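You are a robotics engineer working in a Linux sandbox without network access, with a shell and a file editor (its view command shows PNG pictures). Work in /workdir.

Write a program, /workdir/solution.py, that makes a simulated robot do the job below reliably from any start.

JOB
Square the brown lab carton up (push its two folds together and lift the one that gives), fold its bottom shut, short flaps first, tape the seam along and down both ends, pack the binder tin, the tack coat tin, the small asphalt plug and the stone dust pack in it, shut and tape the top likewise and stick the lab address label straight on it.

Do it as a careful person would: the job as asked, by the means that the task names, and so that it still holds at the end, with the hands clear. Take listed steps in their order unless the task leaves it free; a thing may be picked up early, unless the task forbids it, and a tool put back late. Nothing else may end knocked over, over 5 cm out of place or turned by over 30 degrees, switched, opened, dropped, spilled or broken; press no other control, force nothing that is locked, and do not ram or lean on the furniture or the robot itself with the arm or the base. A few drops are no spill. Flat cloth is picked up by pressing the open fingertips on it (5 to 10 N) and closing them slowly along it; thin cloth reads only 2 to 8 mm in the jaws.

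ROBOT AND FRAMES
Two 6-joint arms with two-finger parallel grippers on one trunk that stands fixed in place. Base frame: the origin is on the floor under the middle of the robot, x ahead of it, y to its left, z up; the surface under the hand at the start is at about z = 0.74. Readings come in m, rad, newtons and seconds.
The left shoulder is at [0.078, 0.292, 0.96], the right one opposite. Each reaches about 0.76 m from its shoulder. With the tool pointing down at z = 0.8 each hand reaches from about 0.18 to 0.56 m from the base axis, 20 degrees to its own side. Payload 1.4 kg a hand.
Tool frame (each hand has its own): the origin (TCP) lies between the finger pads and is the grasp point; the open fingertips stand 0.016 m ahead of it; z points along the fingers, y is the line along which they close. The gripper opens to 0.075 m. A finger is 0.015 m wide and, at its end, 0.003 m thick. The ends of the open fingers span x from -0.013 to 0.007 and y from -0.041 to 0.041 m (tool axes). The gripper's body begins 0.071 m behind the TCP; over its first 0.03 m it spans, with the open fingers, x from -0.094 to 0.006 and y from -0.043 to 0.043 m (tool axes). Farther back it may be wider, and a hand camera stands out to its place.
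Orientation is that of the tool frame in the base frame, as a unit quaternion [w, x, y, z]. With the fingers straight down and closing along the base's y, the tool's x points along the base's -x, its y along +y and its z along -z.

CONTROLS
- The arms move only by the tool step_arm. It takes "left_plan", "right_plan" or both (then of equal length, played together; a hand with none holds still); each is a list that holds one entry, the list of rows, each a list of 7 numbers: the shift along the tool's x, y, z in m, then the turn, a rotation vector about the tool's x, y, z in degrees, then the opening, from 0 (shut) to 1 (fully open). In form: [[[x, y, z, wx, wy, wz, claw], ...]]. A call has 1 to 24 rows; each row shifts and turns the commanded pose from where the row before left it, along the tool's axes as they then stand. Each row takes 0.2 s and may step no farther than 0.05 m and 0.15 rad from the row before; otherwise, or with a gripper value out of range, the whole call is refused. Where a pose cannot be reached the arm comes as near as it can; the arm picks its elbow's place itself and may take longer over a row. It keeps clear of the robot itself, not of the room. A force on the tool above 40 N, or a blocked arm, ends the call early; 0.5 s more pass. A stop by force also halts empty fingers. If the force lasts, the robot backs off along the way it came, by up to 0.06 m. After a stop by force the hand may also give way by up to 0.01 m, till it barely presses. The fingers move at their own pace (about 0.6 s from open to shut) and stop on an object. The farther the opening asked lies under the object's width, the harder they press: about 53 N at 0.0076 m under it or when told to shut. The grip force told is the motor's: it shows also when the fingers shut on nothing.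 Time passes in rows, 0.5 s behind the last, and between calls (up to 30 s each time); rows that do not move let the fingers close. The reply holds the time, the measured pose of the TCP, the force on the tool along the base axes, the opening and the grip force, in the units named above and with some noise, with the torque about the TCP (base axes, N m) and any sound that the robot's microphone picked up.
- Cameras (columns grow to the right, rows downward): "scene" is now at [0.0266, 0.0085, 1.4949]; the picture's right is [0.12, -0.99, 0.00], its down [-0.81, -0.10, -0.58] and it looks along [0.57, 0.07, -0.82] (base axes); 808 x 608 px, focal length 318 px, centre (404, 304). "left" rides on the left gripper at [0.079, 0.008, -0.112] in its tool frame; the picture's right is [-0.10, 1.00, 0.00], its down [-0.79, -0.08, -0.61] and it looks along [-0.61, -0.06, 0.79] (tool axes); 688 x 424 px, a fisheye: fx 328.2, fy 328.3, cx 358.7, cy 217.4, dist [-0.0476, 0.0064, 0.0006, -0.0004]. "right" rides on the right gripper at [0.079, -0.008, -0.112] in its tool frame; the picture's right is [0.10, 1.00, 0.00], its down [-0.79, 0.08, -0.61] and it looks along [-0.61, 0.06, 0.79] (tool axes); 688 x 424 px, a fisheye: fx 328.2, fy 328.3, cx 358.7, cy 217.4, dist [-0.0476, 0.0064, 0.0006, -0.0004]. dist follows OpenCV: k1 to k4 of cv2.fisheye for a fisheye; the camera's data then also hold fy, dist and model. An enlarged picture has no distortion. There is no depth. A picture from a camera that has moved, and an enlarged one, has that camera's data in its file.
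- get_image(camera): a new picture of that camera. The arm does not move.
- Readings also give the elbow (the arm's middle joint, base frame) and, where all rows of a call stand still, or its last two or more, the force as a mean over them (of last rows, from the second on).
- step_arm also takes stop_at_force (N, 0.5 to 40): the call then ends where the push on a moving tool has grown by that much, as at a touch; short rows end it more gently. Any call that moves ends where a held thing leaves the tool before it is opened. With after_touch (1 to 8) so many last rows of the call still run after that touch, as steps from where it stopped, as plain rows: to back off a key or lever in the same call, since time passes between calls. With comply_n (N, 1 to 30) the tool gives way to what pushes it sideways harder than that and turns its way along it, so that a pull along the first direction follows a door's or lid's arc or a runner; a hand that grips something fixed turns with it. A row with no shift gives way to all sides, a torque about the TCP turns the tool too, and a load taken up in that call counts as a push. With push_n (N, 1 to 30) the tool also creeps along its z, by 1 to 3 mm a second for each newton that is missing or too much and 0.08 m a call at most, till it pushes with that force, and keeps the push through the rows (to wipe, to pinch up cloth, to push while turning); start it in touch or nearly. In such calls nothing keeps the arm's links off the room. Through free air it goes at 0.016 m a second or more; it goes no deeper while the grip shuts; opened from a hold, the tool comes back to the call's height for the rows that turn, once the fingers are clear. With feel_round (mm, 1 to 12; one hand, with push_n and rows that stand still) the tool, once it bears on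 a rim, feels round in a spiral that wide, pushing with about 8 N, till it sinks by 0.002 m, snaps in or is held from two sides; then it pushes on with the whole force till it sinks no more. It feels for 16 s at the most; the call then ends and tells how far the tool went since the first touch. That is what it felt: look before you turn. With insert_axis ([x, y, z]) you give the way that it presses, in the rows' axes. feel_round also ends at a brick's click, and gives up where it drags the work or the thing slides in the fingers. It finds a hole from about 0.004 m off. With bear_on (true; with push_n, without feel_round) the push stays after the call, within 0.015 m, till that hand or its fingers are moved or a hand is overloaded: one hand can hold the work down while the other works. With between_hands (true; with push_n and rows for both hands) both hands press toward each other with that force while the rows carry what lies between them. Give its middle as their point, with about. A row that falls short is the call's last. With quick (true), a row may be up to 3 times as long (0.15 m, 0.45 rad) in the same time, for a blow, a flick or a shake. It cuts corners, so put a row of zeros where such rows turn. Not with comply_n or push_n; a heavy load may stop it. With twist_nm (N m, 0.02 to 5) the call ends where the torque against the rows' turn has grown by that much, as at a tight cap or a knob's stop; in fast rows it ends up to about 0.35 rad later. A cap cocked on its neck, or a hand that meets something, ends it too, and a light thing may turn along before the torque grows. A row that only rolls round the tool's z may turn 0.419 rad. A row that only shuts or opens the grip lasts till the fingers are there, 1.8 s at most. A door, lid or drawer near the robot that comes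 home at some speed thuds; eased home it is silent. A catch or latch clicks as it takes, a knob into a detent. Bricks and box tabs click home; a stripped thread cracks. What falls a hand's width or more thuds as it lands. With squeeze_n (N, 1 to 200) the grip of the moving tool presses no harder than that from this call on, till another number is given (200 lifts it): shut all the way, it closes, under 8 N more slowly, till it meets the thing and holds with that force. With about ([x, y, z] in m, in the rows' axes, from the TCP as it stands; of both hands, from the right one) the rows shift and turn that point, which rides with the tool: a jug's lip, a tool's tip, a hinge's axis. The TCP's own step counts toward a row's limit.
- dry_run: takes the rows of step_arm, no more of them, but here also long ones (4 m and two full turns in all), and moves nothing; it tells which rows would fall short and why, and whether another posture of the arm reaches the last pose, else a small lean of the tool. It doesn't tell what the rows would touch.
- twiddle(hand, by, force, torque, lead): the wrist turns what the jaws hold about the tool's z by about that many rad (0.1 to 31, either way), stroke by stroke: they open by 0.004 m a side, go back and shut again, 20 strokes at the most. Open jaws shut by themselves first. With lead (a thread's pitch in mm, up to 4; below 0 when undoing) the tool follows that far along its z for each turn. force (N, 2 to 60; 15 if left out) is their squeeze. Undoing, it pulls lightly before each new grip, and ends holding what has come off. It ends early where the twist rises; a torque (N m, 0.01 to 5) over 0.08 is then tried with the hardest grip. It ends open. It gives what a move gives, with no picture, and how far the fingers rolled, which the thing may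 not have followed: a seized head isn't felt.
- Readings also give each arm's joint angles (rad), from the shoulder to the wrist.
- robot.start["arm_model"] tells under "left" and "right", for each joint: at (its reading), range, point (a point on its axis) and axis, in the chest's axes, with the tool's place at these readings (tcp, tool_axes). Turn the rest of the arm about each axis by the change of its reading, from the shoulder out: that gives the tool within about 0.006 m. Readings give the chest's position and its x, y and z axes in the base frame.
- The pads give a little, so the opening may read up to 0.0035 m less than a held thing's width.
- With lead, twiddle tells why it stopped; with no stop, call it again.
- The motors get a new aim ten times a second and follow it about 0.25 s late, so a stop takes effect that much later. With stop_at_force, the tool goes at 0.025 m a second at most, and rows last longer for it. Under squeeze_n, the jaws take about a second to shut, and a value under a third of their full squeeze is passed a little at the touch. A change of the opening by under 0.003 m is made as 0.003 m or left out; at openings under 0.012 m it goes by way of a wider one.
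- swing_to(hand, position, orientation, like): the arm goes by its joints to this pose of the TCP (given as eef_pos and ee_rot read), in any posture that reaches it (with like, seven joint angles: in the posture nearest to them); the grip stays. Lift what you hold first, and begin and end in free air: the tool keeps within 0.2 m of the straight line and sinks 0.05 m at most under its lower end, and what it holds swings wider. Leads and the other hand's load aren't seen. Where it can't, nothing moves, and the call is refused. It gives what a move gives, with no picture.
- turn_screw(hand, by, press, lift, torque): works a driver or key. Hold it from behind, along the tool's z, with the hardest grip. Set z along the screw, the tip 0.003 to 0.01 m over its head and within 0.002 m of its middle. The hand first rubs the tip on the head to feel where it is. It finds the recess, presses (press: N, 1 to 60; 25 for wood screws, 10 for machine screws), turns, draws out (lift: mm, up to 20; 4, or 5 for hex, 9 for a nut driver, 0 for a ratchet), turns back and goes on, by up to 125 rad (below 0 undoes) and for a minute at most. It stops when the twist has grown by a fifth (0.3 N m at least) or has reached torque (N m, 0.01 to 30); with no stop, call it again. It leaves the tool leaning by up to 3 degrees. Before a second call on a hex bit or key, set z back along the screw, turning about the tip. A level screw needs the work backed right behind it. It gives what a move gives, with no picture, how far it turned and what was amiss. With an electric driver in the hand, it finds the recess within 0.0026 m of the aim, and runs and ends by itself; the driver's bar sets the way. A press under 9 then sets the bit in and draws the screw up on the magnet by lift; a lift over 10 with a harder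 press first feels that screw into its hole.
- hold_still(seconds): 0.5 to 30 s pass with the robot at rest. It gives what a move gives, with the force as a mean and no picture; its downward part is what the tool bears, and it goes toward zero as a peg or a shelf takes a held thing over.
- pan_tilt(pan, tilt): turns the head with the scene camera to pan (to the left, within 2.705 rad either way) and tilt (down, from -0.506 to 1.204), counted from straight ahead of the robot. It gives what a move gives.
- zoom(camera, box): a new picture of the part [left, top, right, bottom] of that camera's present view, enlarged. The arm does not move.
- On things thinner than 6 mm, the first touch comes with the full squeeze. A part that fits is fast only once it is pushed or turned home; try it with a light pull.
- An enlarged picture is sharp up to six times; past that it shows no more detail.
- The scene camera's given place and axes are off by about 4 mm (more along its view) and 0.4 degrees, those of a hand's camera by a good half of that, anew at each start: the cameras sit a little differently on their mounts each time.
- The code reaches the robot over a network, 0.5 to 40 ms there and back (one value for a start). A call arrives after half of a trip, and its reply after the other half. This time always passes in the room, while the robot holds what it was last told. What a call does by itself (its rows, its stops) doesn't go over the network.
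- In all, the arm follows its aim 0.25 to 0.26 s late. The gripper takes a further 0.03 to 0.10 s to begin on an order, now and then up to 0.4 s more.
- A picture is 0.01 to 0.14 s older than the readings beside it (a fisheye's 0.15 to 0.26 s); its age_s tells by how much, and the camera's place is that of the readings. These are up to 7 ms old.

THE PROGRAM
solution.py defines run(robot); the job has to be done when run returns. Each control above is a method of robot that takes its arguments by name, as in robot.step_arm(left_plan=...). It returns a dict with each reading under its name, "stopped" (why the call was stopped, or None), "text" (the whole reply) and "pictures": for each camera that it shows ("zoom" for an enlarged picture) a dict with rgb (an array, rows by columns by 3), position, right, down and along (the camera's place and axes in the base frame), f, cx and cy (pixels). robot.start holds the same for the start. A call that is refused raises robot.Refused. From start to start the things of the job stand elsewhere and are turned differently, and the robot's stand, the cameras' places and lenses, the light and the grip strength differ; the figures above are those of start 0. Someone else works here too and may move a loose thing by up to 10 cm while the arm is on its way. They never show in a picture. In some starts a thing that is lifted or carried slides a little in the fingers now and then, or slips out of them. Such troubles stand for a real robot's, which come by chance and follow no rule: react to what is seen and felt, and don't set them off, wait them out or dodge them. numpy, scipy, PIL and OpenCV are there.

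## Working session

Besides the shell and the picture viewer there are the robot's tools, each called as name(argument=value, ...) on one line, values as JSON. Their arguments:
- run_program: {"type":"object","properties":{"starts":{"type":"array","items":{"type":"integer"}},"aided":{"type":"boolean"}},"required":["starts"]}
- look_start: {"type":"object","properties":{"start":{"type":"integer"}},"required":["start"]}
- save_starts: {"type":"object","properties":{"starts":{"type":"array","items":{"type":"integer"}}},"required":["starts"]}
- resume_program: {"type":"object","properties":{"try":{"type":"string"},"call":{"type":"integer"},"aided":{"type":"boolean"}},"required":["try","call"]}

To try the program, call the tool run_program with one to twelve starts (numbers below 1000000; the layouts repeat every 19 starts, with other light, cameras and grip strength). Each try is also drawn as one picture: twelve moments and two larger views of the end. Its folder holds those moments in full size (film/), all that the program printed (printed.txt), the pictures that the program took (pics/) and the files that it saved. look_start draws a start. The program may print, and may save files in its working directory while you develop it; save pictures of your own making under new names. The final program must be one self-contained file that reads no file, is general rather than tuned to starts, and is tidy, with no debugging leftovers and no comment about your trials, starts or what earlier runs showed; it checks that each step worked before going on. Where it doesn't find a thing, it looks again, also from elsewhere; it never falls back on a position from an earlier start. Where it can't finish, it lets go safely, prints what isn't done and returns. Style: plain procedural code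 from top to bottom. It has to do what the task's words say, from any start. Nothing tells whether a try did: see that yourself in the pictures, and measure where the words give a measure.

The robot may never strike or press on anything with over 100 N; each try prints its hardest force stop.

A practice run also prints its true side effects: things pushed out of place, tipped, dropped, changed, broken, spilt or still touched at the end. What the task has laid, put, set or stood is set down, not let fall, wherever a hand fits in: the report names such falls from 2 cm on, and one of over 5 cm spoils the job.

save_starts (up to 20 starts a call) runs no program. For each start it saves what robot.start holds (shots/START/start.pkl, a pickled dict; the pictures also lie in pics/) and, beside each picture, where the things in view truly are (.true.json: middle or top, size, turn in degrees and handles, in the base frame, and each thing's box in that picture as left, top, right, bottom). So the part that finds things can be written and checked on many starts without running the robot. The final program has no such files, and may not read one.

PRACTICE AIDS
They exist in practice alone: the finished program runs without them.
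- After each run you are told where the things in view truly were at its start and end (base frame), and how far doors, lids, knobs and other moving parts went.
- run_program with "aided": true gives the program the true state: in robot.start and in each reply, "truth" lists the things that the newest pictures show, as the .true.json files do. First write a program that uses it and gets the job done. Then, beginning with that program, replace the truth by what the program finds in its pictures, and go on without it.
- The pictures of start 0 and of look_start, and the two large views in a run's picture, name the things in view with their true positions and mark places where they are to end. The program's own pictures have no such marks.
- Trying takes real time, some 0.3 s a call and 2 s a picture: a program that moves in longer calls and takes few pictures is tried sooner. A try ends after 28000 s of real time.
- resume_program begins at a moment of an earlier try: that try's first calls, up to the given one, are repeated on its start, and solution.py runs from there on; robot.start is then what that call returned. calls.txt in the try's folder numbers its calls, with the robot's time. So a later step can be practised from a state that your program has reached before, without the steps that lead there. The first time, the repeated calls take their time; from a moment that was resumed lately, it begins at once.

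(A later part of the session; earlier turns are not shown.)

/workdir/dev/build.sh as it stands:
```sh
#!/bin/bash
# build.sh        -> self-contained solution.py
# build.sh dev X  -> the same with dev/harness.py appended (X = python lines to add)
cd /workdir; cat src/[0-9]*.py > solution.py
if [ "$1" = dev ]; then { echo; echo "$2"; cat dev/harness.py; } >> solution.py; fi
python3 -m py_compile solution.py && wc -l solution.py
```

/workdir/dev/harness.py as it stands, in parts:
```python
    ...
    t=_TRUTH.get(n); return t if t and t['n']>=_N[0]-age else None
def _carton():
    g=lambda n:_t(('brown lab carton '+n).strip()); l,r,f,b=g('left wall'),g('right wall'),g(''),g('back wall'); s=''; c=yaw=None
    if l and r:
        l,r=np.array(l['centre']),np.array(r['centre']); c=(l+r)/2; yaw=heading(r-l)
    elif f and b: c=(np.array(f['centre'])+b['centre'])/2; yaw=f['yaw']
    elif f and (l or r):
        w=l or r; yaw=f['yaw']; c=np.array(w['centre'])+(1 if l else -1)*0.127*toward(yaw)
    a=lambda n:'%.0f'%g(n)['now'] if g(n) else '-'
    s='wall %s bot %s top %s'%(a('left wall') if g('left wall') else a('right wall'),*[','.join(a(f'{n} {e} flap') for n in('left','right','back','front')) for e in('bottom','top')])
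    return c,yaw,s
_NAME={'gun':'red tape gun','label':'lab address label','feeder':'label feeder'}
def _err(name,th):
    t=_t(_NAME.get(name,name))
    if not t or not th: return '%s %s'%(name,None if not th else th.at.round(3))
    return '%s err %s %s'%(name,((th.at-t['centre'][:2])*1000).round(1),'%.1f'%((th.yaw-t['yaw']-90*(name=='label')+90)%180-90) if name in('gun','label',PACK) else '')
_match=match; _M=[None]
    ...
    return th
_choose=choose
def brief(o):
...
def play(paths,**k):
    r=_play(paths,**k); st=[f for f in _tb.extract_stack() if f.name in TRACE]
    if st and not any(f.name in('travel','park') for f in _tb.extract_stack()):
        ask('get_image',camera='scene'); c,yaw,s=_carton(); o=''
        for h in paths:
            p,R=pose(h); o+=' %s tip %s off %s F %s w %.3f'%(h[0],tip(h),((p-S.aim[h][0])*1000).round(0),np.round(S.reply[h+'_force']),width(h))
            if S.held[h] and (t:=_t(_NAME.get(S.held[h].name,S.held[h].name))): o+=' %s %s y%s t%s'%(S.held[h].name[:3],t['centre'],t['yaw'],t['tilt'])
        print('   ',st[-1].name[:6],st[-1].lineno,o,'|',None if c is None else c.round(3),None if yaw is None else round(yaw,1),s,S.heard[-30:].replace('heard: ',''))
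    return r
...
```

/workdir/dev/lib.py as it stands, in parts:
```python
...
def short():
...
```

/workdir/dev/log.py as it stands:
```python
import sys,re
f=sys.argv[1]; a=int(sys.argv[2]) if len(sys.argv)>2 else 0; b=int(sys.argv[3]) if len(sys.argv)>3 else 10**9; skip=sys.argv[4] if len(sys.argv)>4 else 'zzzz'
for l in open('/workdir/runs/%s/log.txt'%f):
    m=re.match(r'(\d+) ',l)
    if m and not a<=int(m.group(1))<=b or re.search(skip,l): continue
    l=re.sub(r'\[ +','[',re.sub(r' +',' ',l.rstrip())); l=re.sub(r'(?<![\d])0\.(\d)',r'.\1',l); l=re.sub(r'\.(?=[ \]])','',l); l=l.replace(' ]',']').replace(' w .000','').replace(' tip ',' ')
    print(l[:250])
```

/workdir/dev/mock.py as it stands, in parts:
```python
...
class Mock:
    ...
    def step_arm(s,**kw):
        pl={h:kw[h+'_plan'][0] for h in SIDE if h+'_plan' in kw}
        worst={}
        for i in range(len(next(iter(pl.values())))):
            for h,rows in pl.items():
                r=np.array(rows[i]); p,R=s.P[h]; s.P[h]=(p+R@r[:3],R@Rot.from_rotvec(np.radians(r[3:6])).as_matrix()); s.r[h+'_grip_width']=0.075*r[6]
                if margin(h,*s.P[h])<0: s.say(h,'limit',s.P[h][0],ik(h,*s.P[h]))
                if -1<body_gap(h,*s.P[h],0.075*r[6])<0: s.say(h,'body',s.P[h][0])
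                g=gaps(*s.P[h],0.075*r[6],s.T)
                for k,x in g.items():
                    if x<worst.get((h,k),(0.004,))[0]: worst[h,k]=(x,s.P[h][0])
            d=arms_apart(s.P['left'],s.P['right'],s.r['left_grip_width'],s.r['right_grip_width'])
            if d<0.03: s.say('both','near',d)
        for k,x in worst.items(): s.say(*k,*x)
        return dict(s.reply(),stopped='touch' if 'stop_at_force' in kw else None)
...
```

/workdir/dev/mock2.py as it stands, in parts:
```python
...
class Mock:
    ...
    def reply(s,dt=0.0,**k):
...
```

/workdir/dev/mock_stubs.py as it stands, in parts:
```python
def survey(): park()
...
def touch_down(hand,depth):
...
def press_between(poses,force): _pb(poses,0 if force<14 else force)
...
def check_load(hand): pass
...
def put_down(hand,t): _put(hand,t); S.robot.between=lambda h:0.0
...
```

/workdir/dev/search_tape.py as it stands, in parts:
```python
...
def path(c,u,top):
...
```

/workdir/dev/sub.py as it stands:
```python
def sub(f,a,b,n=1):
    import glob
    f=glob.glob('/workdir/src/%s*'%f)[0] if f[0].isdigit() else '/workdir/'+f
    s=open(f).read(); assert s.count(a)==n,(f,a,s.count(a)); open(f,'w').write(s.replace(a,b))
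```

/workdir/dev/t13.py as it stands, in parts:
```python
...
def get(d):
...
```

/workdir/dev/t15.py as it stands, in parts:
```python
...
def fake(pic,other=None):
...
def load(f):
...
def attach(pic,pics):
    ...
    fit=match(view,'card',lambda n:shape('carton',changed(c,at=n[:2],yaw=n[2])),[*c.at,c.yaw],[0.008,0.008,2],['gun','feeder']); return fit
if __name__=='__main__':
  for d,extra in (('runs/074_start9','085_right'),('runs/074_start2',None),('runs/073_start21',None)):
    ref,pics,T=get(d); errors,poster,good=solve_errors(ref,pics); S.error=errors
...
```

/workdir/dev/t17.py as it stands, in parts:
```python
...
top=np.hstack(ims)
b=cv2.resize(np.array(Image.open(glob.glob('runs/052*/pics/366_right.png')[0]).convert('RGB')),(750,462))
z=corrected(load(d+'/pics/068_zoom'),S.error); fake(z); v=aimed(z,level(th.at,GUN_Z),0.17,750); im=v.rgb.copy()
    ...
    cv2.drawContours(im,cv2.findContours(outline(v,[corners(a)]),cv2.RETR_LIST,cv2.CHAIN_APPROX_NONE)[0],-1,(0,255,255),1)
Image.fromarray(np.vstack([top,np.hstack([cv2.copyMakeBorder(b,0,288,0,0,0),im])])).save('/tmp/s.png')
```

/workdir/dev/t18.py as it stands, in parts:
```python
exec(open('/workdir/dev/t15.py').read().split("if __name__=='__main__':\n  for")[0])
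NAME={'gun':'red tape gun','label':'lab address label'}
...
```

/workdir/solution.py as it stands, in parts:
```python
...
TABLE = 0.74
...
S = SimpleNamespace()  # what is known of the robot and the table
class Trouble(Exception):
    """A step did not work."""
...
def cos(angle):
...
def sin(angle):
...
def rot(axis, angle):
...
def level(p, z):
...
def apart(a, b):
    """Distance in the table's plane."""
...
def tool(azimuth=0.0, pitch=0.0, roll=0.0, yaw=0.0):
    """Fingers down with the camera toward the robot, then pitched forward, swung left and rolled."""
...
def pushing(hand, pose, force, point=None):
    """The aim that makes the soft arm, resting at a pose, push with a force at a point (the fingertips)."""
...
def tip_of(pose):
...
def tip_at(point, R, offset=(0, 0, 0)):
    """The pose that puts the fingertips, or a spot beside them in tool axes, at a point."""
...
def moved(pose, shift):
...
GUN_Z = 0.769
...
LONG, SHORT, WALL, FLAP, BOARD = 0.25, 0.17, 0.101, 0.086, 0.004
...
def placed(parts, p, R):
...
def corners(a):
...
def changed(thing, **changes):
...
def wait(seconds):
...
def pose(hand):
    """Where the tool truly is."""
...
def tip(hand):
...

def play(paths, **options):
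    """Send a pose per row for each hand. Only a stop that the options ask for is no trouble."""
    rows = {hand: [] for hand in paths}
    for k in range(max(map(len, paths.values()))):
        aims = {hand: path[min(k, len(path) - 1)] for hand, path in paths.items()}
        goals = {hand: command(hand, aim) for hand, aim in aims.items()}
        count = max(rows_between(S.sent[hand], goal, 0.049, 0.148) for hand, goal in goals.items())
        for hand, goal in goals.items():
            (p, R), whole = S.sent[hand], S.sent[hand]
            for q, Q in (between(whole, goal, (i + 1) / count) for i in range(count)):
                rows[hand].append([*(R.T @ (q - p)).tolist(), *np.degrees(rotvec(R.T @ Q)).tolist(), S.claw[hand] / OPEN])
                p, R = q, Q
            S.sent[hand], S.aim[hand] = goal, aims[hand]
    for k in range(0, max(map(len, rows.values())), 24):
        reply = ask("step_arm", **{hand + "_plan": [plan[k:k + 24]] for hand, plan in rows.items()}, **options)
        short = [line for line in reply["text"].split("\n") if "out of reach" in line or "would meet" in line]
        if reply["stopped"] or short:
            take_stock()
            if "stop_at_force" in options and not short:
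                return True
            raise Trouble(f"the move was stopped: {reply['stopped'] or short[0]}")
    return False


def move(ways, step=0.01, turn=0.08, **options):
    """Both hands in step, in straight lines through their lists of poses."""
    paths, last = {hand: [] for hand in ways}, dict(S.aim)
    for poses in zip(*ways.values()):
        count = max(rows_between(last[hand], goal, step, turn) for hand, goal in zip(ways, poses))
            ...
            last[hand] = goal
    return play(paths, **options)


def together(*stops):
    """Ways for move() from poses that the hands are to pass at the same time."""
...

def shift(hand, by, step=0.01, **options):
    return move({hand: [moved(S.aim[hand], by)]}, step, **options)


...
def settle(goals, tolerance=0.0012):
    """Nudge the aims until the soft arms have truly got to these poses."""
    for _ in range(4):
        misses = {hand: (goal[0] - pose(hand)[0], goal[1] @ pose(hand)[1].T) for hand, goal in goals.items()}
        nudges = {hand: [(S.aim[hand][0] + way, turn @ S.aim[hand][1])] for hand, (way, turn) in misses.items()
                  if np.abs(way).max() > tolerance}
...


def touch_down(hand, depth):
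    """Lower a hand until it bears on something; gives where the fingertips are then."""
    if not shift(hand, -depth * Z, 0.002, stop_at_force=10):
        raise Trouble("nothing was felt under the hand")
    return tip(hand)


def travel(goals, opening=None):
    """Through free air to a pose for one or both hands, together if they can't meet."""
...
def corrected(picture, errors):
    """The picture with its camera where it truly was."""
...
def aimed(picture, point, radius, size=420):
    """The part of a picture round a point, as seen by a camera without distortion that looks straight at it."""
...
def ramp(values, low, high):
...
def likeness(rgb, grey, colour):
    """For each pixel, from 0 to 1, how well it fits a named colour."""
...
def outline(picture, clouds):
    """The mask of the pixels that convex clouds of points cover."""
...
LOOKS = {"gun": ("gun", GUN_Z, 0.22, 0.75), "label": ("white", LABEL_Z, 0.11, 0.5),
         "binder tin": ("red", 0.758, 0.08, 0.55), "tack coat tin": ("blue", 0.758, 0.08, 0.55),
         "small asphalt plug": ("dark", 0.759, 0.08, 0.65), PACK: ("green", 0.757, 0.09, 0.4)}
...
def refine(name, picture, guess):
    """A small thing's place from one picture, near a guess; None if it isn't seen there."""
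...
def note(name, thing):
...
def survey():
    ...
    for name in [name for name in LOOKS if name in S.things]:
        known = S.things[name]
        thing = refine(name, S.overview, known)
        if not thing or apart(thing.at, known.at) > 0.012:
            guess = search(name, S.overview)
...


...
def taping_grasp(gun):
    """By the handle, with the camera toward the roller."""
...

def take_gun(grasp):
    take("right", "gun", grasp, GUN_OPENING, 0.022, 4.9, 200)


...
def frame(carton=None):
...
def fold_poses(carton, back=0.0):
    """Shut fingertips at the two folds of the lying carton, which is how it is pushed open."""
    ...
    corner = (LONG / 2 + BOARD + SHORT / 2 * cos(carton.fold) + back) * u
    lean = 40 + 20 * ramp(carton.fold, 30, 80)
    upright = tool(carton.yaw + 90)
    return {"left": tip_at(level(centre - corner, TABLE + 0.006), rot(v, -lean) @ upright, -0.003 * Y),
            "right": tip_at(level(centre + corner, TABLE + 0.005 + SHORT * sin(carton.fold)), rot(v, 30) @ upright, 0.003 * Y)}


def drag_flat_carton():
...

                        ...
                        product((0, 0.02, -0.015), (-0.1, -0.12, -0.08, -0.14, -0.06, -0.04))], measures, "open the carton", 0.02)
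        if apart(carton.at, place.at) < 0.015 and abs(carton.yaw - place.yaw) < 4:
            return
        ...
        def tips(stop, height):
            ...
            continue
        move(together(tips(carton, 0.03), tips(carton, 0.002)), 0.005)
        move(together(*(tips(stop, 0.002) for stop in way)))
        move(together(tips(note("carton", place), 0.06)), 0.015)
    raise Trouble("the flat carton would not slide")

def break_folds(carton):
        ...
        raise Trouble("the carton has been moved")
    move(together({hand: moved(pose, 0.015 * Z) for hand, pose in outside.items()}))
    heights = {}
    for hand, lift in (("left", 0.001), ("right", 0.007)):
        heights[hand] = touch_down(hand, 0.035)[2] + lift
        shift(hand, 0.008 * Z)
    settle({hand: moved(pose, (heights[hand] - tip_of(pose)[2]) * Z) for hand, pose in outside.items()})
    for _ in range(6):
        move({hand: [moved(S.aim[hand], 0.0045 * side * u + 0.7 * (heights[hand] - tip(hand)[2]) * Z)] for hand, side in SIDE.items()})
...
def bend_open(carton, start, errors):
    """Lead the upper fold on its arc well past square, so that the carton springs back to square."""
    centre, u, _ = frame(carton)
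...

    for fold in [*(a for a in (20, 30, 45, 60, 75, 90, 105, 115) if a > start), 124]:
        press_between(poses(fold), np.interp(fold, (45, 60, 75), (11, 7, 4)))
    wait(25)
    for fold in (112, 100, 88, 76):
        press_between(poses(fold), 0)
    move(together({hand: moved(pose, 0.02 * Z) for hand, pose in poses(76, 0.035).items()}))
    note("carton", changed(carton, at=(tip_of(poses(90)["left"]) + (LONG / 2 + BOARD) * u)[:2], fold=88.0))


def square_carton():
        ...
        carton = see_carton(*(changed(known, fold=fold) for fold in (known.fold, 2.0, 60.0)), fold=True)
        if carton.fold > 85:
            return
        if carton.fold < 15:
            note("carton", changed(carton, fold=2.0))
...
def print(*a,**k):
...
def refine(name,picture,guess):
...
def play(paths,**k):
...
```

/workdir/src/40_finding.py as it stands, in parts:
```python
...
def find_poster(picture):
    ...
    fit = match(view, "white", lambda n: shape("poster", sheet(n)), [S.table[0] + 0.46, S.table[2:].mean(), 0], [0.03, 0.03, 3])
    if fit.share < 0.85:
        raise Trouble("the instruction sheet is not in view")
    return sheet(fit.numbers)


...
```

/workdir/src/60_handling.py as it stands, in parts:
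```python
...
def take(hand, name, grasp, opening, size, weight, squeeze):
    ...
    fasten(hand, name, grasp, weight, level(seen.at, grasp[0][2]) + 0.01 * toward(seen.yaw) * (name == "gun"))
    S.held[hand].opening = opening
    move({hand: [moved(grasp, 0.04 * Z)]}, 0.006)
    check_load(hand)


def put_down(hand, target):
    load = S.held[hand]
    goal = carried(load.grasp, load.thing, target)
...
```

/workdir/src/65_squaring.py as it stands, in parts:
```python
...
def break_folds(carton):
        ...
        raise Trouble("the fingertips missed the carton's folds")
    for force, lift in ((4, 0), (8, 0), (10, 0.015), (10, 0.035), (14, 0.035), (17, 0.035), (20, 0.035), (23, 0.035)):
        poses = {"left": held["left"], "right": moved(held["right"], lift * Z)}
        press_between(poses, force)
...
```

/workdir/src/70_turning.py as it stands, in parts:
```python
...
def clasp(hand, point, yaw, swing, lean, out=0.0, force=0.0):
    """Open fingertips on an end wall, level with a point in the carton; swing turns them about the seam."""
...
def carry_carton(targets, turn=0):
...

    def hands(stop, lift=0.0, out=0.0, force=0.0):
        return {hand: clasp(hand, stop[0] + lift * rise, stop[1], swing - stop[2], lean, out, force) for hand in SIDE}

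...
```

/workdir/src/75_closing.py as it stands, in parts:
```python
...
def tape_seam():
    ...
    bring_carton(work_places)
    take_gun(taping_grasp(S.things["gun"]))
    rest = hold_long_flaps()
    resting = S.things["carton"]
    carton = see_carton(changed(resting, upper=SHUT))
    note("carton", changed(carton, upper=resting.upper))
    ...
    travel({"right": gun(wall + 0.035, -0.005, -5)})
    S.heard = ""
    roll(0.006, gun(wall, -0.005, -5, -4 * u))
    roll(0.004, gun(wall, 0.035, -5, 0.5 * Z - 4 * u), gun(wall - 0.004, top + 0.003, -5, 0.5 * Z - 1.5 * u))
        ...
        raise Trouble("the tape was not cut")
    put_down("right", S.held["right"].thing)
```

```bash
cd /workdir; cut -c1-200 runs/040_*/printed.txt; echo; cut -c1-120 runs/041_*/printed.txt; echo; grep -o "t=[0-9.]* rt\|lw=[0-9-]*" runs/042_*/printed.txt | tr '\n' ' '; echo;  grep -o "t=[0-9.]* rt\|lw=[0-9-]*" runs/043_*/printed.txt | tr '\n' ' '; python3 dev/log.py 074_start9 262 1000 'seen|drag_f|choose' | sed 's/bot .*top.*//' | grep -o "^[0-9]* [0-9]* \|wall .*" | paste - - | tr '\n' ';'
```

```text
20 [9.9 0.3 0.7] [-9.7 -0.   1.4] [-2.1, 9.7, 0.5] [-0.6, -11.5, -0.2] [ 0.0027 -0.0007 -0.0003] [ 0.0011 -0.0028 -0.0077] 16.0 [0.434, -0.116, 0.794] 
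30 [9.8 0.3 1.4] [-10.4   0.1  -0.7] [0.3, 10.4, 0.0] [-0.4, -11.1, 2.1] [ 0.003  -0.0007  0.    ] [ 0.0012 -0.0017 -0.0048] 27.4 [0.434, -0.104, 0.824] 
45 [11.5  0.7  1.4] [-9.4 -0.1 -2.8] [6.5, 10.2, -3.0] [6.4, -9.2, 4.3] [-0.0013  0.0001  0.0011] [-0.0046 -0.0005  0.0002] 44.9 [0.434, -0.088, 0.866] 
60 [9.6 0.5 1.7] [-6.3 -0.5 -3.6] [3.4, 9.6, -2.4] [0.1, -6.7, 6.4] [-0.0019  0.0008  0.0012] [-0.0081 -0.0009  0.0036] 61.7 [0.435, -0.066, 0.896] 
75 [4.  0.2 2.6] [-3.1 -0.2 -4.3] [0.5, 4.4, -0.3] [-3.2, -1.8, 4.1] [ 0.0123 -0.0025  0.0114] [-0.0232 -0.0029  0.0103] 89.3 [0.433, -0.028, 0.922] 
90 [ 0.7 -0.8  2.1] [-0.6 -0.5 -2.3] [1.8, 2.3, -0.6] [-2.9, -1.1, 1.8] [ 0.0163 -0.003   0.0177] [-0.0247 -0.0039  0.0031] 107.4 [0.433, 0.01, 0.922] 
100 [ 0.4 -0.8  2.5] [-0.2 -0.3 -1.6] [0.8, 1.5, -1.7] [-5.0, -2.2, 2.0] [ 0.0163 -0.0031  0.0177] [-0.0233 -0.0046 -0.0014] 117.0 [0.433, 0.037, 0.913] 
110 [ 0.6 -0.1  1.8] [ 0.1 -0.4 -1.1] [-2.5, -0.1, -0.2] [-2.7, -0.6, 0.9] [ 0.0173 -0.0036  0.0202] [-0.0202 -0.0062 -0.0056] 127.5 [0.433, 0.062, 0.902] 
110 [-0.8  0.1  1.2] [ 1.3 -0.2  0.1] [-4.3, -0.7, 0.1] [7.5, 2.1, -0.1] [ 0.014  -0.0033  0.0132] [-0.0167 -0.0046 -0.0052] 125.6 [0.432, 0.062, 0.898] 
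110 [-1.5  0.1  1.4] [ 1.7 -0.   1.1] [-8.9, -2.5, 3.0] [-0.7, 0.9, -0.2] [ 0.0099 -0.0055  0.0046] [-0.0136 -0.0042 -0.0056] 122.5 [0.431, 0.061, 0.894] 
110 [-1.7 -0.1  0.7] [1.9 0.2 1.1] [-3.3, -1.3, 3.9] [0.6, 0.4, -0.7] [ 0.0055 -0.0039  0.0003] [-0.0079 -0.0042 -0.0047] 120.0 [0.431, 0.056, 0.893] 
110 [-2.6  0.4 -0.7] [ 1.3 -0.1  1.4] [-0.3, -1.5, 1.9] [4.5, 1.5, 0.0] [ 0.0051 -0.0039 -0.0002] [-0.0017 -0.0026 -0.0034] 117.8 [0.431, 0.051, 0.896] 
100 [-2.7  0.4 -0.7] [ 0.9 -0.1  1.7] [-0.1, -0.2, 1.9] [2.3, 1.1, 0.0] [ 0.0052 -0.0038 -0.0001] [-0.0006 -0.001  -0.0045] 107.5 [0.431, 0.022, 0.908] 
90 [-2.9  0.2 -0.6] [ 0.7 -0.1  1.9] [-0.2, -1.4, 2.2] [7.7, 0.6, -1.2] [ 0.0052 -0.0039 -0.0001] [ 0.0001 -0.0005 -0.0051] 97.2 [0.431, -0.007, 0.914] 
80 [-2.9  0.2 -0.6] [ 0.6 -0.2  1.9] [1.0, -0.3, 1.7] [7.0, 0.9, 1.7] [ 0.0051 -0.0039 -0.0001] [-0.0003 -0.0005 -0.0045] 87.2 [0.431, -0.037, 0.915] 
 rw=67 lw=67 bw=113 lbf=0 rbf=-0 fbf=0 bbf=0 ltf=0 rtf=0 ftf=1 btf=0 in=[0.386, -0.029, 0.828] -90.0
 rw=62 lw=62 bw=118 lbf=0 rbf=-0 fbf=0 bbf=0 ltf=0 rtf=0 ftf=1 btf=0 in=[0.386, -0.029, 0.828] -90.0

(132.7, [0.386, -0.035, 0.837])
(129.3, [0.386, -0.031, 0.828])
130 (135.0, [0.388, -0.028, 0.828]) [-0.8 -0.1 -2.2] [-4.7, -2.8, 2.7]
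140 (135.0, [0.391, -0.012, 0.828]) [-3.6 -0.3 -8.2] [-3.9, -3.4, 7.6]
150 (135.0, [0.395, 0.006, 0.828]) [ -6.7   0.7 -14.4] [-2.9, -5.7, 14.1]
140 (134.5, [0.395, 0.006, 0.828]) [-0.2 -0.2 -3. ] [-0.4, -0.1, 2.1]
125 (126.0, [0.394, 0.006, 0.828]) [1.4 0.1 1.7] [-5.4, -0.5, -0.6]
110 (126.0, [0.394, 0.006, 0.828]) [ 1.  -0.2  1.9] [4.4, 1.3, 0.4]
100 (126.0, [0.394, 0.006, 0.828]) [ 1.  -0.3  2.2] [3.1, 0.5, -0.5]
90 (126.0, [0.394, 0.006, 0.829]) [ 0.7 -0.   1.6] [10.7, 2.7, 0.3]
80 (126.0, [0.394, 0.006, 0.828]) [ 0.6 -0.1  2. ] [8.7, 1.1, 0.6]
(125.9, [0.394, 0.006, 0.828])
(125.8, [0.394, 0.006, 0.828])
(125.7, [0.394, 0.006, 0.828])
(125.7, [0.394, 0.006, 0.828])


lw=90 lw=90 lw=89 lw=89 lw=88 lw=88 t=159.4 rt lw=88 lw=88 265 323 	wall 93 ;267 325 	wall 108 ;269 327 	wall 118 ;271 328 	wall 126 ;274 355 	wall 115 ;276 357 	wall 103 ;278 359 	wall 90 ;280 360 	wall 80 ;282 362 	wall 79 ;287 369 	wall 79 ;291 378 	wall 93 ;293 380 	wall 109 ;295 381 	wall 118 ;297 383 	wall 126 ;300 410 	wall 115 ;302 412 	wall 104 ;304 413 	wall 91 ;306 415 	wall 80 ;308 416 	wall 80 ;310 424 	313 424 ;wall 80 	317 432 ;wall 93 	319 434 ;wall 108 	321 436 ;wall 118 	323 437 ;wall 127 	326 464 ;wall 116 	328 466 ;wall 104 	330 468 ;wall 91 	332 469 ;wall 81 	334 471 ;wall 79 	339 478 ;wall 79 	343 487 ;wall 93 	345 489 ;wall 109 	347 490 ;wall 118 	349 492 ;wall 127 	352 519 ;wall 116 	354 521 ;wall 104 	356 522 ;wall 91 	358 524 ;wall 81 	360 525 ;wall 80 	365 533 ;wall 80 	369 542 ;wall 93 	371 544 ;wall 108 	373 545 ;wall 118 	375 547 ;wall 126 	378 574 ;wall 115 	380 576 ;wall 103 	382 577 ;wall 91 	384 579 ;wall 81 	386 580 ;wall 79 	391 588 ;wall 79 	395 597 ;wall 93 	397 599 ;wall 109 	399 600 ;wall 118 	401 601 ;wall 127 	404 629 ;wall 115 	406 630 ;wall 103 	408 632 ;wall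 91 	410 634 ;wall 81 	412 635 ;wall 79 	414 643 ;417 643 	wall 79 ;421 652 	wall 93 ;423 654 	wall 108 ;425 655 	wall 119 ;427 657 	wall 127 ;430 684 	wall 116 ;432 686 	wall 104 ;434 687 	wall 91 ;436 689 	wall 81 ;438 690 	wall 78 ;443 698 	wall 78 ;447 707 	wall 93 ;449 709 	wall 108 ;451 710 	wall 119 ;453 712 	wall 127 ;456 739 	wall 116 ;458 741 	wall 104 ;460 742 	wall 91 ;462 744 	wall 82 ;464 745 	wall 79 ;469 753 	wall 79 ;473 763 	wall 92 ;475 764 	wall 108 ;477 766 	wall 119 ;479 767 	wall 127 ;482 794 	wall 116 ;484 796 	wall 104 ;486 798 	wall 92 ;488 799 	wall 82 ;490 801 	wall 78 ;495 809 	wall 78 ;499 818 	wall 92 ;501 820 	wall 108 ;503 821 	wall 119 ;505 823 	wall 127 ;508 850 	wall 116 ;510 852 	wall 103 ;512 853 	wall 91 ;514 855 	wall 81 ;516 856 	wall 78 ;518 864 	518 864 ;
```

```bash
cd /workdir; tail -n 16 runs/041_*/solution.py | cut -c1-260; python3 dev/log.py 074_start2 0 2000 'seen|drag_f|choose' | sed 's/bot .*top.*//' | grep -B7 -A3 -m1 '!!' | cut -c1-200
```

```text
from lib import *
def run(robot):
    begin(robot); V=ST['V']; F=V['F']; u,v,_=F; TL,TR=V['TL'],V['TR']; RR=V['RR']
    ang=lambda: (snap(None),ST['truth']['brown lab carton left wall']['now'],ST['truth']['brown lab carton inside']['top'])[1:]
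    def go(a,fr,ft,R=RR):
        C=TR+0.06*u+0.17*((cs(a)[0]-1)*u+(cs(a)[1]-0.035)*Z); n=cs(a)[0]*u+cs(a)[1]*Z; t=-cs(a)[1]*u+cs(a)[0]*Z
        return loaded('right',*finger(C+0.003*Z,R,1,0.006),-fr*n+ft*t)
    pl,Rl=pose('left')
    move2({'right':[go(122,3,3)],'left':[(pl+0.003*Z,Rl)]},step=0.008); print(ang())
    move2({'left':[(pl-0.05*u+0.04*Z,Rl),(pl-0.13*u+0.13*Z,Rl)]},step=0.015); print(ang())
    for a in(130,140,150):
        move('right',*go(a,3,3),step=0.01); print(a,ang(),(F@wrist_force('right')[0]).round(1),ST['r']['right_force'])
    for a in(140,125,110,100,90,80):
        move('right',*go(a,1,0),step=0.015); print(a,ang(),(F@wrist_force('right')[0]).round(1),ST['r']['right_force'])
    shift('right',0.03*u+0.03*Z); print(ang())
    for k in range(3): call('hold_still',seconds=10); print(ang())
213 227 break_ 1355 l [.312 .126 .742] off [-2 26 -18] F [-0 10 1] r [.312 -.295 .758] off [10 -36 -19] F [5 -13 -3] | [.316 -.083 .752] -90.2 wall 6 
215 228 break_ 1355 l [.312 .125 .743] off [-2 26 -19] F [-0 9 0] r [.31 -.293 .778] off [7 -33 -18] F [0 -9 -0] | [.316 -.083 .762] -90.5 wall 9 
217 229 break_ 1355 l [.313 .123 .744] off [-1 35 -28] F [-1 12 3] r [.31 -.291 .781] off [12 -45 -24] F [-4 -10 2] | [.316 -.082 .763] -90.5 wall 13 
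219 230 bend_o 1376 l [.313 .125 .744] off [-1 29 -22] F [4 11 0] r [.314 -.287 .795] off [10 -39 -19] F [2 -13 -1] | [.318 -.08 .77] -90.2 wall 18 
221 232 bend_o 1376 l [.313 .124 .744] off [-2 29 -24] F [-1 12 -2] r [.314 -.275 .823] off [8 -36 -15] F [0 -12 2] | [.318 -.074 .784] -90.0 wall 29 
223 233 bend_o 1376 l [.317 .109 .744] off [3 29 -27] F [1 13 -1] r [.313 -.26 .862] off [5 -28 -8] F [-1 -10 6] | [.319 -.075 .804] -90.9 wall 45 
225 234 bend_o 1376 l [.317 .093 .743] off [4 18 -16] F [-1 8 0] r [.314 -.243 .889] off [1 -14 -1] F [2 -6 4] | [.32 -.074 .818] -91.1 wall 60 
226 236 !! stopped stopped in row 3 (left hand): the force on the tool passed its limit at 40 N (the readings are from after the stop); the commanded pose is now the measured one
226 236 square_carton: the move was stopped: stopped in row 3 (left hand): the force on the tool passed its limit at 40 N (the readings are from after the stop); the commanded pose is now the measured
230 243 FAILED square the carton up
```

```bash
cd /workdir; python3 - <<'E'
import sys; sys.path.insert(0,'dev')
from sub import sub
sub('26','''    """Lower a hand until it bears on something; gives where the fingertips are then."""
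    if not shift(hand, -depth * Z, 0.002, stop_at_force=10):
        raise Trouble("nothing was felt under the hand")
    return tip(hand)


''','''XX''')
sub('26','def touch_down(hand, depth):\nXX','')
sub('26','''    """Send a pose per row for each hand. Only a stop that the options ask for is no trouble."""''','''    """Send a pose per row for each hand."""''')
sub('26','''            if "stop_at_force" in options and not short:
                return True
''','')
sub('26','''{reply['stopped'] or short[0]}")
    return False
''','''{reply['stopped'] or short[0]}")
''')
sub('26','    return play(paths, **options)','    play(paths, **options)')
sub('26','''def shift(hand, by, step=0.01, **options):
    return move({hand: [moved(S.aim[hand], by)]}, step, **options)''','''def shift(hand, by, step=0.01):
    move({hand: [moved(S.aim[hand], by)]}, step)''')
sub('65','''    lean = 40 + 20 * ramp(carton.fold, 30, 80)
    upright = tool(carton.yaw + 90)
    return {"left": tip_at(level(centre - corner, TABLE + 0.006), rot(v, -lean) @ upright, -0.003 * Y),''','''    share, upright = ramp(carton.fold, 45, 105), tool(carton.yaw + 90)
    return {"left": tip_at(level(centre - corner, TABLE + 0.006 + 0.004 * share), rot(v, -40 - 16 * share) @ upright, -0.003 * Y),''')
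sub('65','''        if apart(carton.at, place.at) < 0.015 and abs(carton.yaw - place.yaw) < 4:''','''        if apart(carton.at, place.at) < 0.02 and abs(carton.yaw - place.yaw) < 5:''')
sub('65','''        move(together(tips(carton, 0.03), tips(carton, 0.002)), 0.005)
        move(together(*(tips(stop, 0.002) for stop in way)))
        move(together(tips(note("carton", place), 0.06)), 0.015)
''','''        move(together(tips(carton, 0.03), tips(carton, 0.004)), 0.005)
        move(together(*(tips(stop, 0.004) for stop in way)))
        for _ in range(3):
            move({hand: [moved(S.aim[hand], level(goal[0] - pose(hand)[0], 0).clip(-0.02, 0.02))] for hand, goal in tips(place, 0).items()})
        move(together(tips(note("carton", place), 0.012), tips(place, 0.06)), 0.015)
''')
sub('65','''    move(together({hand: moved(pose, 0.015 * Z) for hand, pose in outside.items()}))
    heights = {}
    for hand, lift in (("left", 0.001), ("right", 0.007)):
        heights[hand] = touch_down(hand, 0.035)[2] + lift
        shift(hand, 0.008 * Z)
    settle({hand: moved(pose, (heights[hand] - tip_of(pose)[2]) * Z) for hand, pose in outside.items()})
''','''    move(together({hand: moved(pose, 0.012 * Z) for hand, pose in outside.items()}))
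    move(together({hand: moved(pose, -0.016 * Z) for hand, pose in outside.items()}), 0.003)
    heights = {"left": tip("left")[2] + 0.002, "right": tip("right")[2] + 0.008}
    outside = {hand: moved(pose, (heights[hand] - tip_of(pose)[2]) * Z) for hand, pose in outside.items()}
    move(together({hand: moved(pose, 0.003 * Z) for hand, pose in outside.items()}))
    settle(outside)
''')
sub('65','''    """Lead the upper fold on its arc well past square, so that the carton springs back to square."""''','''    """Lead the upper fold on its arc past square, since the carton springs back."""''')
sub('65','''(20, 30, 45, 60, 75, 90, 105, 115) if a > start), 124]:''','''(20, 30, 45, 60, 75, 90, 102, 112) if a > start), 119]:''')
sub('65','''    wait(25)
    for fold in (112, 100, 88, 76):
        press_between(poses(fold), 0)
    move(together({hand: moved(pose, 0.02 * Z) for hand, pose in poses(76, 0.035).items()}))
    note("carton", changed(carton, at=(tip_of(poses(90)["left"]) + (LONG / 2 + BOARD) * u)[:2], fold=88.0))
''','''    wait(12)
    move(together(*(poses(fold) for fold in (108, 96, 84, 72))))
    move(together({hand: moved(pose, 0.02 * Z) for hand, pose in poses(72, 0.035).items()}))
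    note("carton", changed(carton, at=(tip_of(poses(76)["left"]) + (LONG / 2 + BOARD + SHORT / 2 * cos(76)) * u)[:2], fold=76.0))


def lean_over(carton):
    """A fingertip on the upper wall leans the carton over as far as it goes; then it springs back to square."""
    centre, u, _ = frame(carton)

    def leant(fold):
        return changed(carton, at=(centre + SHORT / 2 * (cos(fold) - cos(carton.fold)) * u)[:2], fold=fold)

    def poses(fold, force, up=0.0, back=0.002):
        point = level(leant(fold).at, TABLE + 2 * BOARD + SHORT * sin(fold) + up) + (SHORT / 2 * cos(fold) + 0.08) * u
        return {"left": fold_poses(leant(fold), back + 0.07 * ramp(fold, 98, 125))["left"],
                "right": pushing("right", tip_at(point, tool(carton.yaw + 90)), -force * Z)}

    travel({hand: moved(pose, 0.015 * Z) for hand, pose in poses(carton.fold, 0, 0.02, 0.03).items()}, 0.0)
    move(together(poses(carton.fold, 0, 0.004), poses(carton.fold, 4)), 0.006)
    move(together(*(poses(fold, 5) for fold in np.linspace(carton.fold, 137, 9)[1:])), 0.008)
    wait(25)
    move(together(*(poses(fold, 2, back=0.03) for fold in (130, 120, 110, 100, 90)), poses(88, 0, 0.04, 0.04)))
    note("carton", leant(87.0))
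''')
sub('65','''    for _ in range(4):
        survey()
        known = S.things["carton"]''','''    for _ in range(5):
        survey()
        known = S.things["carton"]''')
sub('65','''        if carton.fold > 85:
            return
        if carton.fold < 15:''','''        if carton.fold > 84:
            return
        if carton.fold > 70:
            lean_over(carton)
        elif carton.fold < 15:''')
# the gun in the hand
sub('60','''    known = S.things[name]
    seen = refine(name, photo(hand), known)''','''    known = S.things[name]
    wait(0.5)
    seen = refine(name, photo(hand), known)''')
sub('60','''def take_gun(grasp):''','''def regauge_gun():
    """The gun may slide and swivel in the fingers; the hand's camera tells how it now lies in them."""
    load, looks, (p, R) = S.held["right"], LOOKS["gun"], pose("right")

    def grasp(n):
        turn = load.grasp[1] @ rot(Y, n[2])
        return load.grasp[0] + turn @ [n[0], 0, n[1]], turn

    def parts_for(n):
        turn = R @ grasp(n)[1].T
        return placed(looks.parts[1:], p + turn @ (level(load.thing.at, GUN_Z) - grasp(n)[0]), turn @ rot(Z, load.thing.yaw))

    view = aimed(photo("right"), parts_for(np.zeros(3))[0].centre, 0.09, 300)
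    fit = match(view, "red", parts_for, np.zeros(3), [0.004, 0, 3])
    if fit.share < 0.9 or abs(fit.numbers[2]) > 12:
        raise Trouble("the gun has slid in the fingers")
    load.grasp = grasp(fit.numbers)


def take_gun(grasp):''')
E
grep -n "touch_down" src/*.py dev/mock_stubs.py; cat > dev/t19.py <<'E'
exec(open('/workdir/dev/t15.py').read().split("if __name__=='__main__':\n  for")[0])
ref,pics,T=get('runs/074_start9'); st=pickle.load(open('runs/074_start9/ckpt3.pkl','rb')); S.error=st['error']; S.things={}
pic=corrected(attach(load(glob.glob('runs/052*/pics/366_right.png')[0][:-4]),pics),S.error); fake(pic); S.reply['right_grip_width']=0.022
th=SimpleNamespace(at=np.zeros(2),yaw=0.0); S.held['right']=SimpleNamespace(name='gun',thing=th,grasp=taping_grasp(th),weight=0,centre=np.zeros(3))
photo=lambda c:pic
_m=match
def match(view,col,pf,start,steps):
    ims=[]
    for st_ in (steps,[0.004,0.004,3],[0.004,0.004,0]):
        f=_m(view,col,pf,start,st_); print(f); im=view.rgb.copy()
        cv2.drawContours(im,cv2.findContours(outline(view,[corners(a) for a in pf(f.numbers)]),cv2.RETR_LIST,cv2.CHAIN_APPROX_NONE)[0],-1,(0,255,255),1); ims.append(im)
    Image.fromarray(np.hstack(ims+[np.repeat((likeness(view.rgb,view.grey,'red')*255).astype(np.uint8)[...,None],3,-1)])).save('/tmp/s.png'); return f
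regauge_gun()
E
python3 dev/t19.py; grep -n "grasp\|-0.05" runs/052*/solution.py | tail -5 | cut -c1-220
```

```text
dev/mock_stubs.py:5:def touch_down(hand,depth):
namespace(numbers=array([0.007, 0.   , 1.71 ]), score=4640.842450141907, share=0.9887155065440087, visible=0.4382499538489939)
namespace(numbers=array([0.006, 0.001, 1.65 ]), score=4668.660354614258, share=0.9924747209508711, visible=0.42934782608695654)
namespace(numbers=array([ 0.006, -0.001,  0.   ]), score=4651.510437488556, share=0.9879889254604024, visible=0.42368210507600673)
```

View /tmp/s.png

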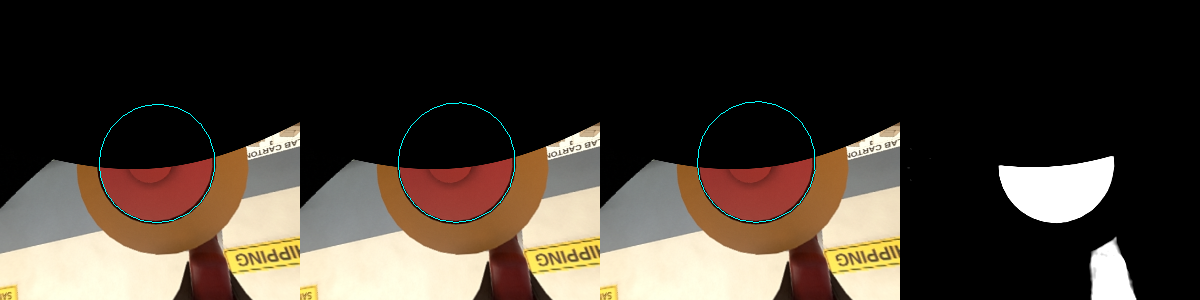

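```bash
cd /workdir; python3 - <<'E'
import sys; sys.path.insert(0,'dev')
from sub import sub
sub('60','''def regauge_gun():
    """The gun may slide and swivel in the fingers; the hand's camera tells how it now lies in them."""''','''def regauge_gun():
    """The gun may slide and swivel in the fingers; the hand's camera tells how it now lies in them.
    The first look, while it is still flat on the table, is the zero for the swivel."""''')
sub('60','''    if fit.share < 0.9 or abs(fit.numbers[2]) > 12:
        raise Trouble("the gun has slid in the fingers")
    load.grasp = grasp(fit.numbers)
''','''    if fit.share < 0.85:
        raise Trouble("the gun does not lie right in the fingers")
    load.grasp = grasp(fit.numbers - vars(load).setdefault("zero", fit.numbers[2] * Z))
''')
sub('60','''    S.held[hand].opening = opening
    move({hand: [moved(grasp, 0.04 * Z)]}, 0.006)
    check_load(hand)
''','''    S.held[hand].opening = opening


def lift(hand):
    move({hand: [moved(S.held[hand].grasp, 0.04 * Z)]}, 0.006)
    check_load(hand)
''')
sub('60','''    take_gun(grasp)
    if S.gun_home''','''    take_gun(grasp)
    lift("right")
    if S.gun_home''')
sub('75','''    take_gun(taping_grasp(S.things["gun"]))
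''','''    take_gun(taping_grasp(S.things["gun"]))
    regauge_gun()
    lift("right")
''')
sub('75','''    S.heard = ""
''','''    regauge_gun()
    S.heard = ""
''')
sub('75','''    put_down("right", S.held["right"].thing)''','''    regauge_gun()
    put_down("right", S.held["right"].thing)''')
sub('70','''    def hands(stop, lift=0.0, out=0.0, force=0.0):
        return {hand: clasp(hand, stop[0] + lift * rise,''','''    def hands(stop, up=0.0, out=0.0, force=0.0):
        return {hand: clasp(hand, stop[0] + up * rise,''')
sub('65','''    for force, lift in ((4, 0)''','''    for force, up in ((4, 0)''')
sub('65','''moved(held["right"], lift * Z)''','''moved(held["right"], up * Z)''')
sub('dev/mock_stubs.py','''def touch_down(hand,depth):
    shift(hand,(TABLE+0.002-tip(hand)[2])*Z); return tip(hand)
''','''def regauge_gun(): S.robot.pics+=1
''')
# gauge for the harness's error prints
sub('dev/harness.py','''    return '%s err %s %s'%(name,((th.at-t['centre'][:2])*1000).round(1),''','''    return '%s err %s %s'%(name,((th.at-_g(t['centre'])[:2])*1000).round(1),''')
sub('dev/harness.py','''def _carton():''','''def _g(p):
    """truth -> the program's frame"""
    p=np.array(p,float); a,d=getattr(S,'gauge',(0,np.zeros(2))); return rot(Z,a)@p+[*d,0]
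_find=find_things
def find_things():
    _find(); P=[(th.at,_TRUTH[_NAME.get(n,n)]['centre'][:2]) for n,th in S.things.items() if n in LOOKS and _NAME.get(n,n) in _TRUTH]
    if len(P)>2:
        A,B=np.array(P).transpose(1,0,2); a,b=A-A.mean(0),B-B.mean(0); ang=np.degrees(np.arctan2((b[:,0]*a[:,1]-b[:,1]*a[:,0]).sum(),(a*b).sum()))
        S.gauge=(ang,A.mean(0)-rot(Z,ang)[:2,:2]@B.mean(0)); print('  gauge %.2f'%ang,((A.mean(0)-B.mean(0))*1000).round(1),[((x-_g([*y,0])[:2])*1000).round().tolist() for x,y in P])
def _carton():''')
sub('dev/harness.py','''    return c,yaw,s
''','''    return (None,None,s) if c is None else (_g(c),yaw+getattr(S,'gauge',[0])[0],s)
''')
sub('dev/harness.py',"""S.held[h].name[:3],t['centre'],""","""S.held[h].name[:3],_g(t['centre']),""")
sub('dev/harness.py','''_choose=choose''','''_regauge=regauge_gun
def regauge_gun():
    try: _regauge()
    finally: print('  regauge',_M[0].numbers,'%.2f'%_M[0].share)
_choose=choose''')
E
python3 dev/layouts.py; python3 dev/mock2.py 9
```

```text
== 9: t=708 calls=257 pics=57 cpu=13.3 take_gun/take right gun -0; move_gun/put_down right gun 1; tape_seam arms -16; tape_seam/roll arms -21; tape_seam/put_down right gun 2
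```

View /tmp/lay.png

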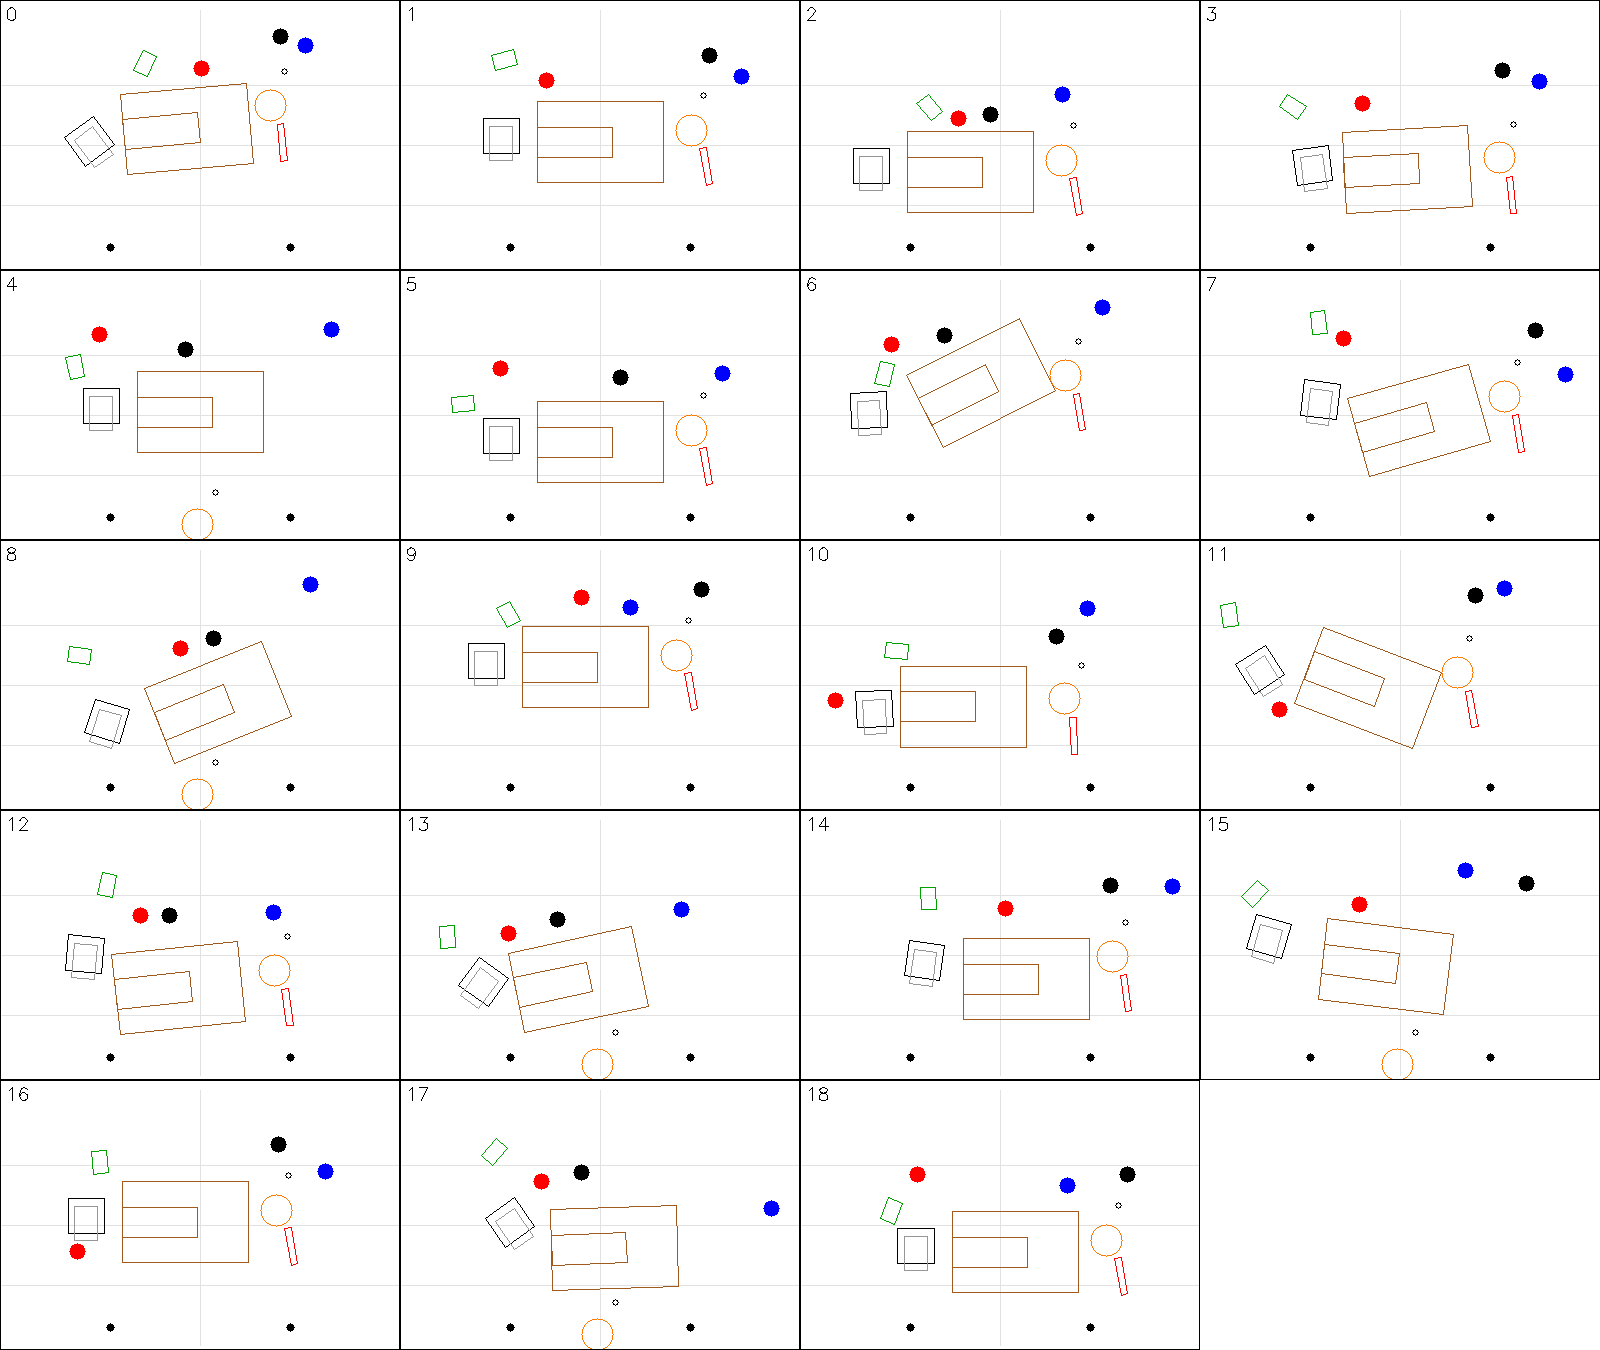

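```bash
cd /workdir; dev/build.sh dev "LAST=8; TRACE=('lean_over','drag_flat_carton','carry_carton','fold_short_flaps','fold_long_flap','hold_long_flaps','tape_seam')"
```

```text
1874 solution.py
```

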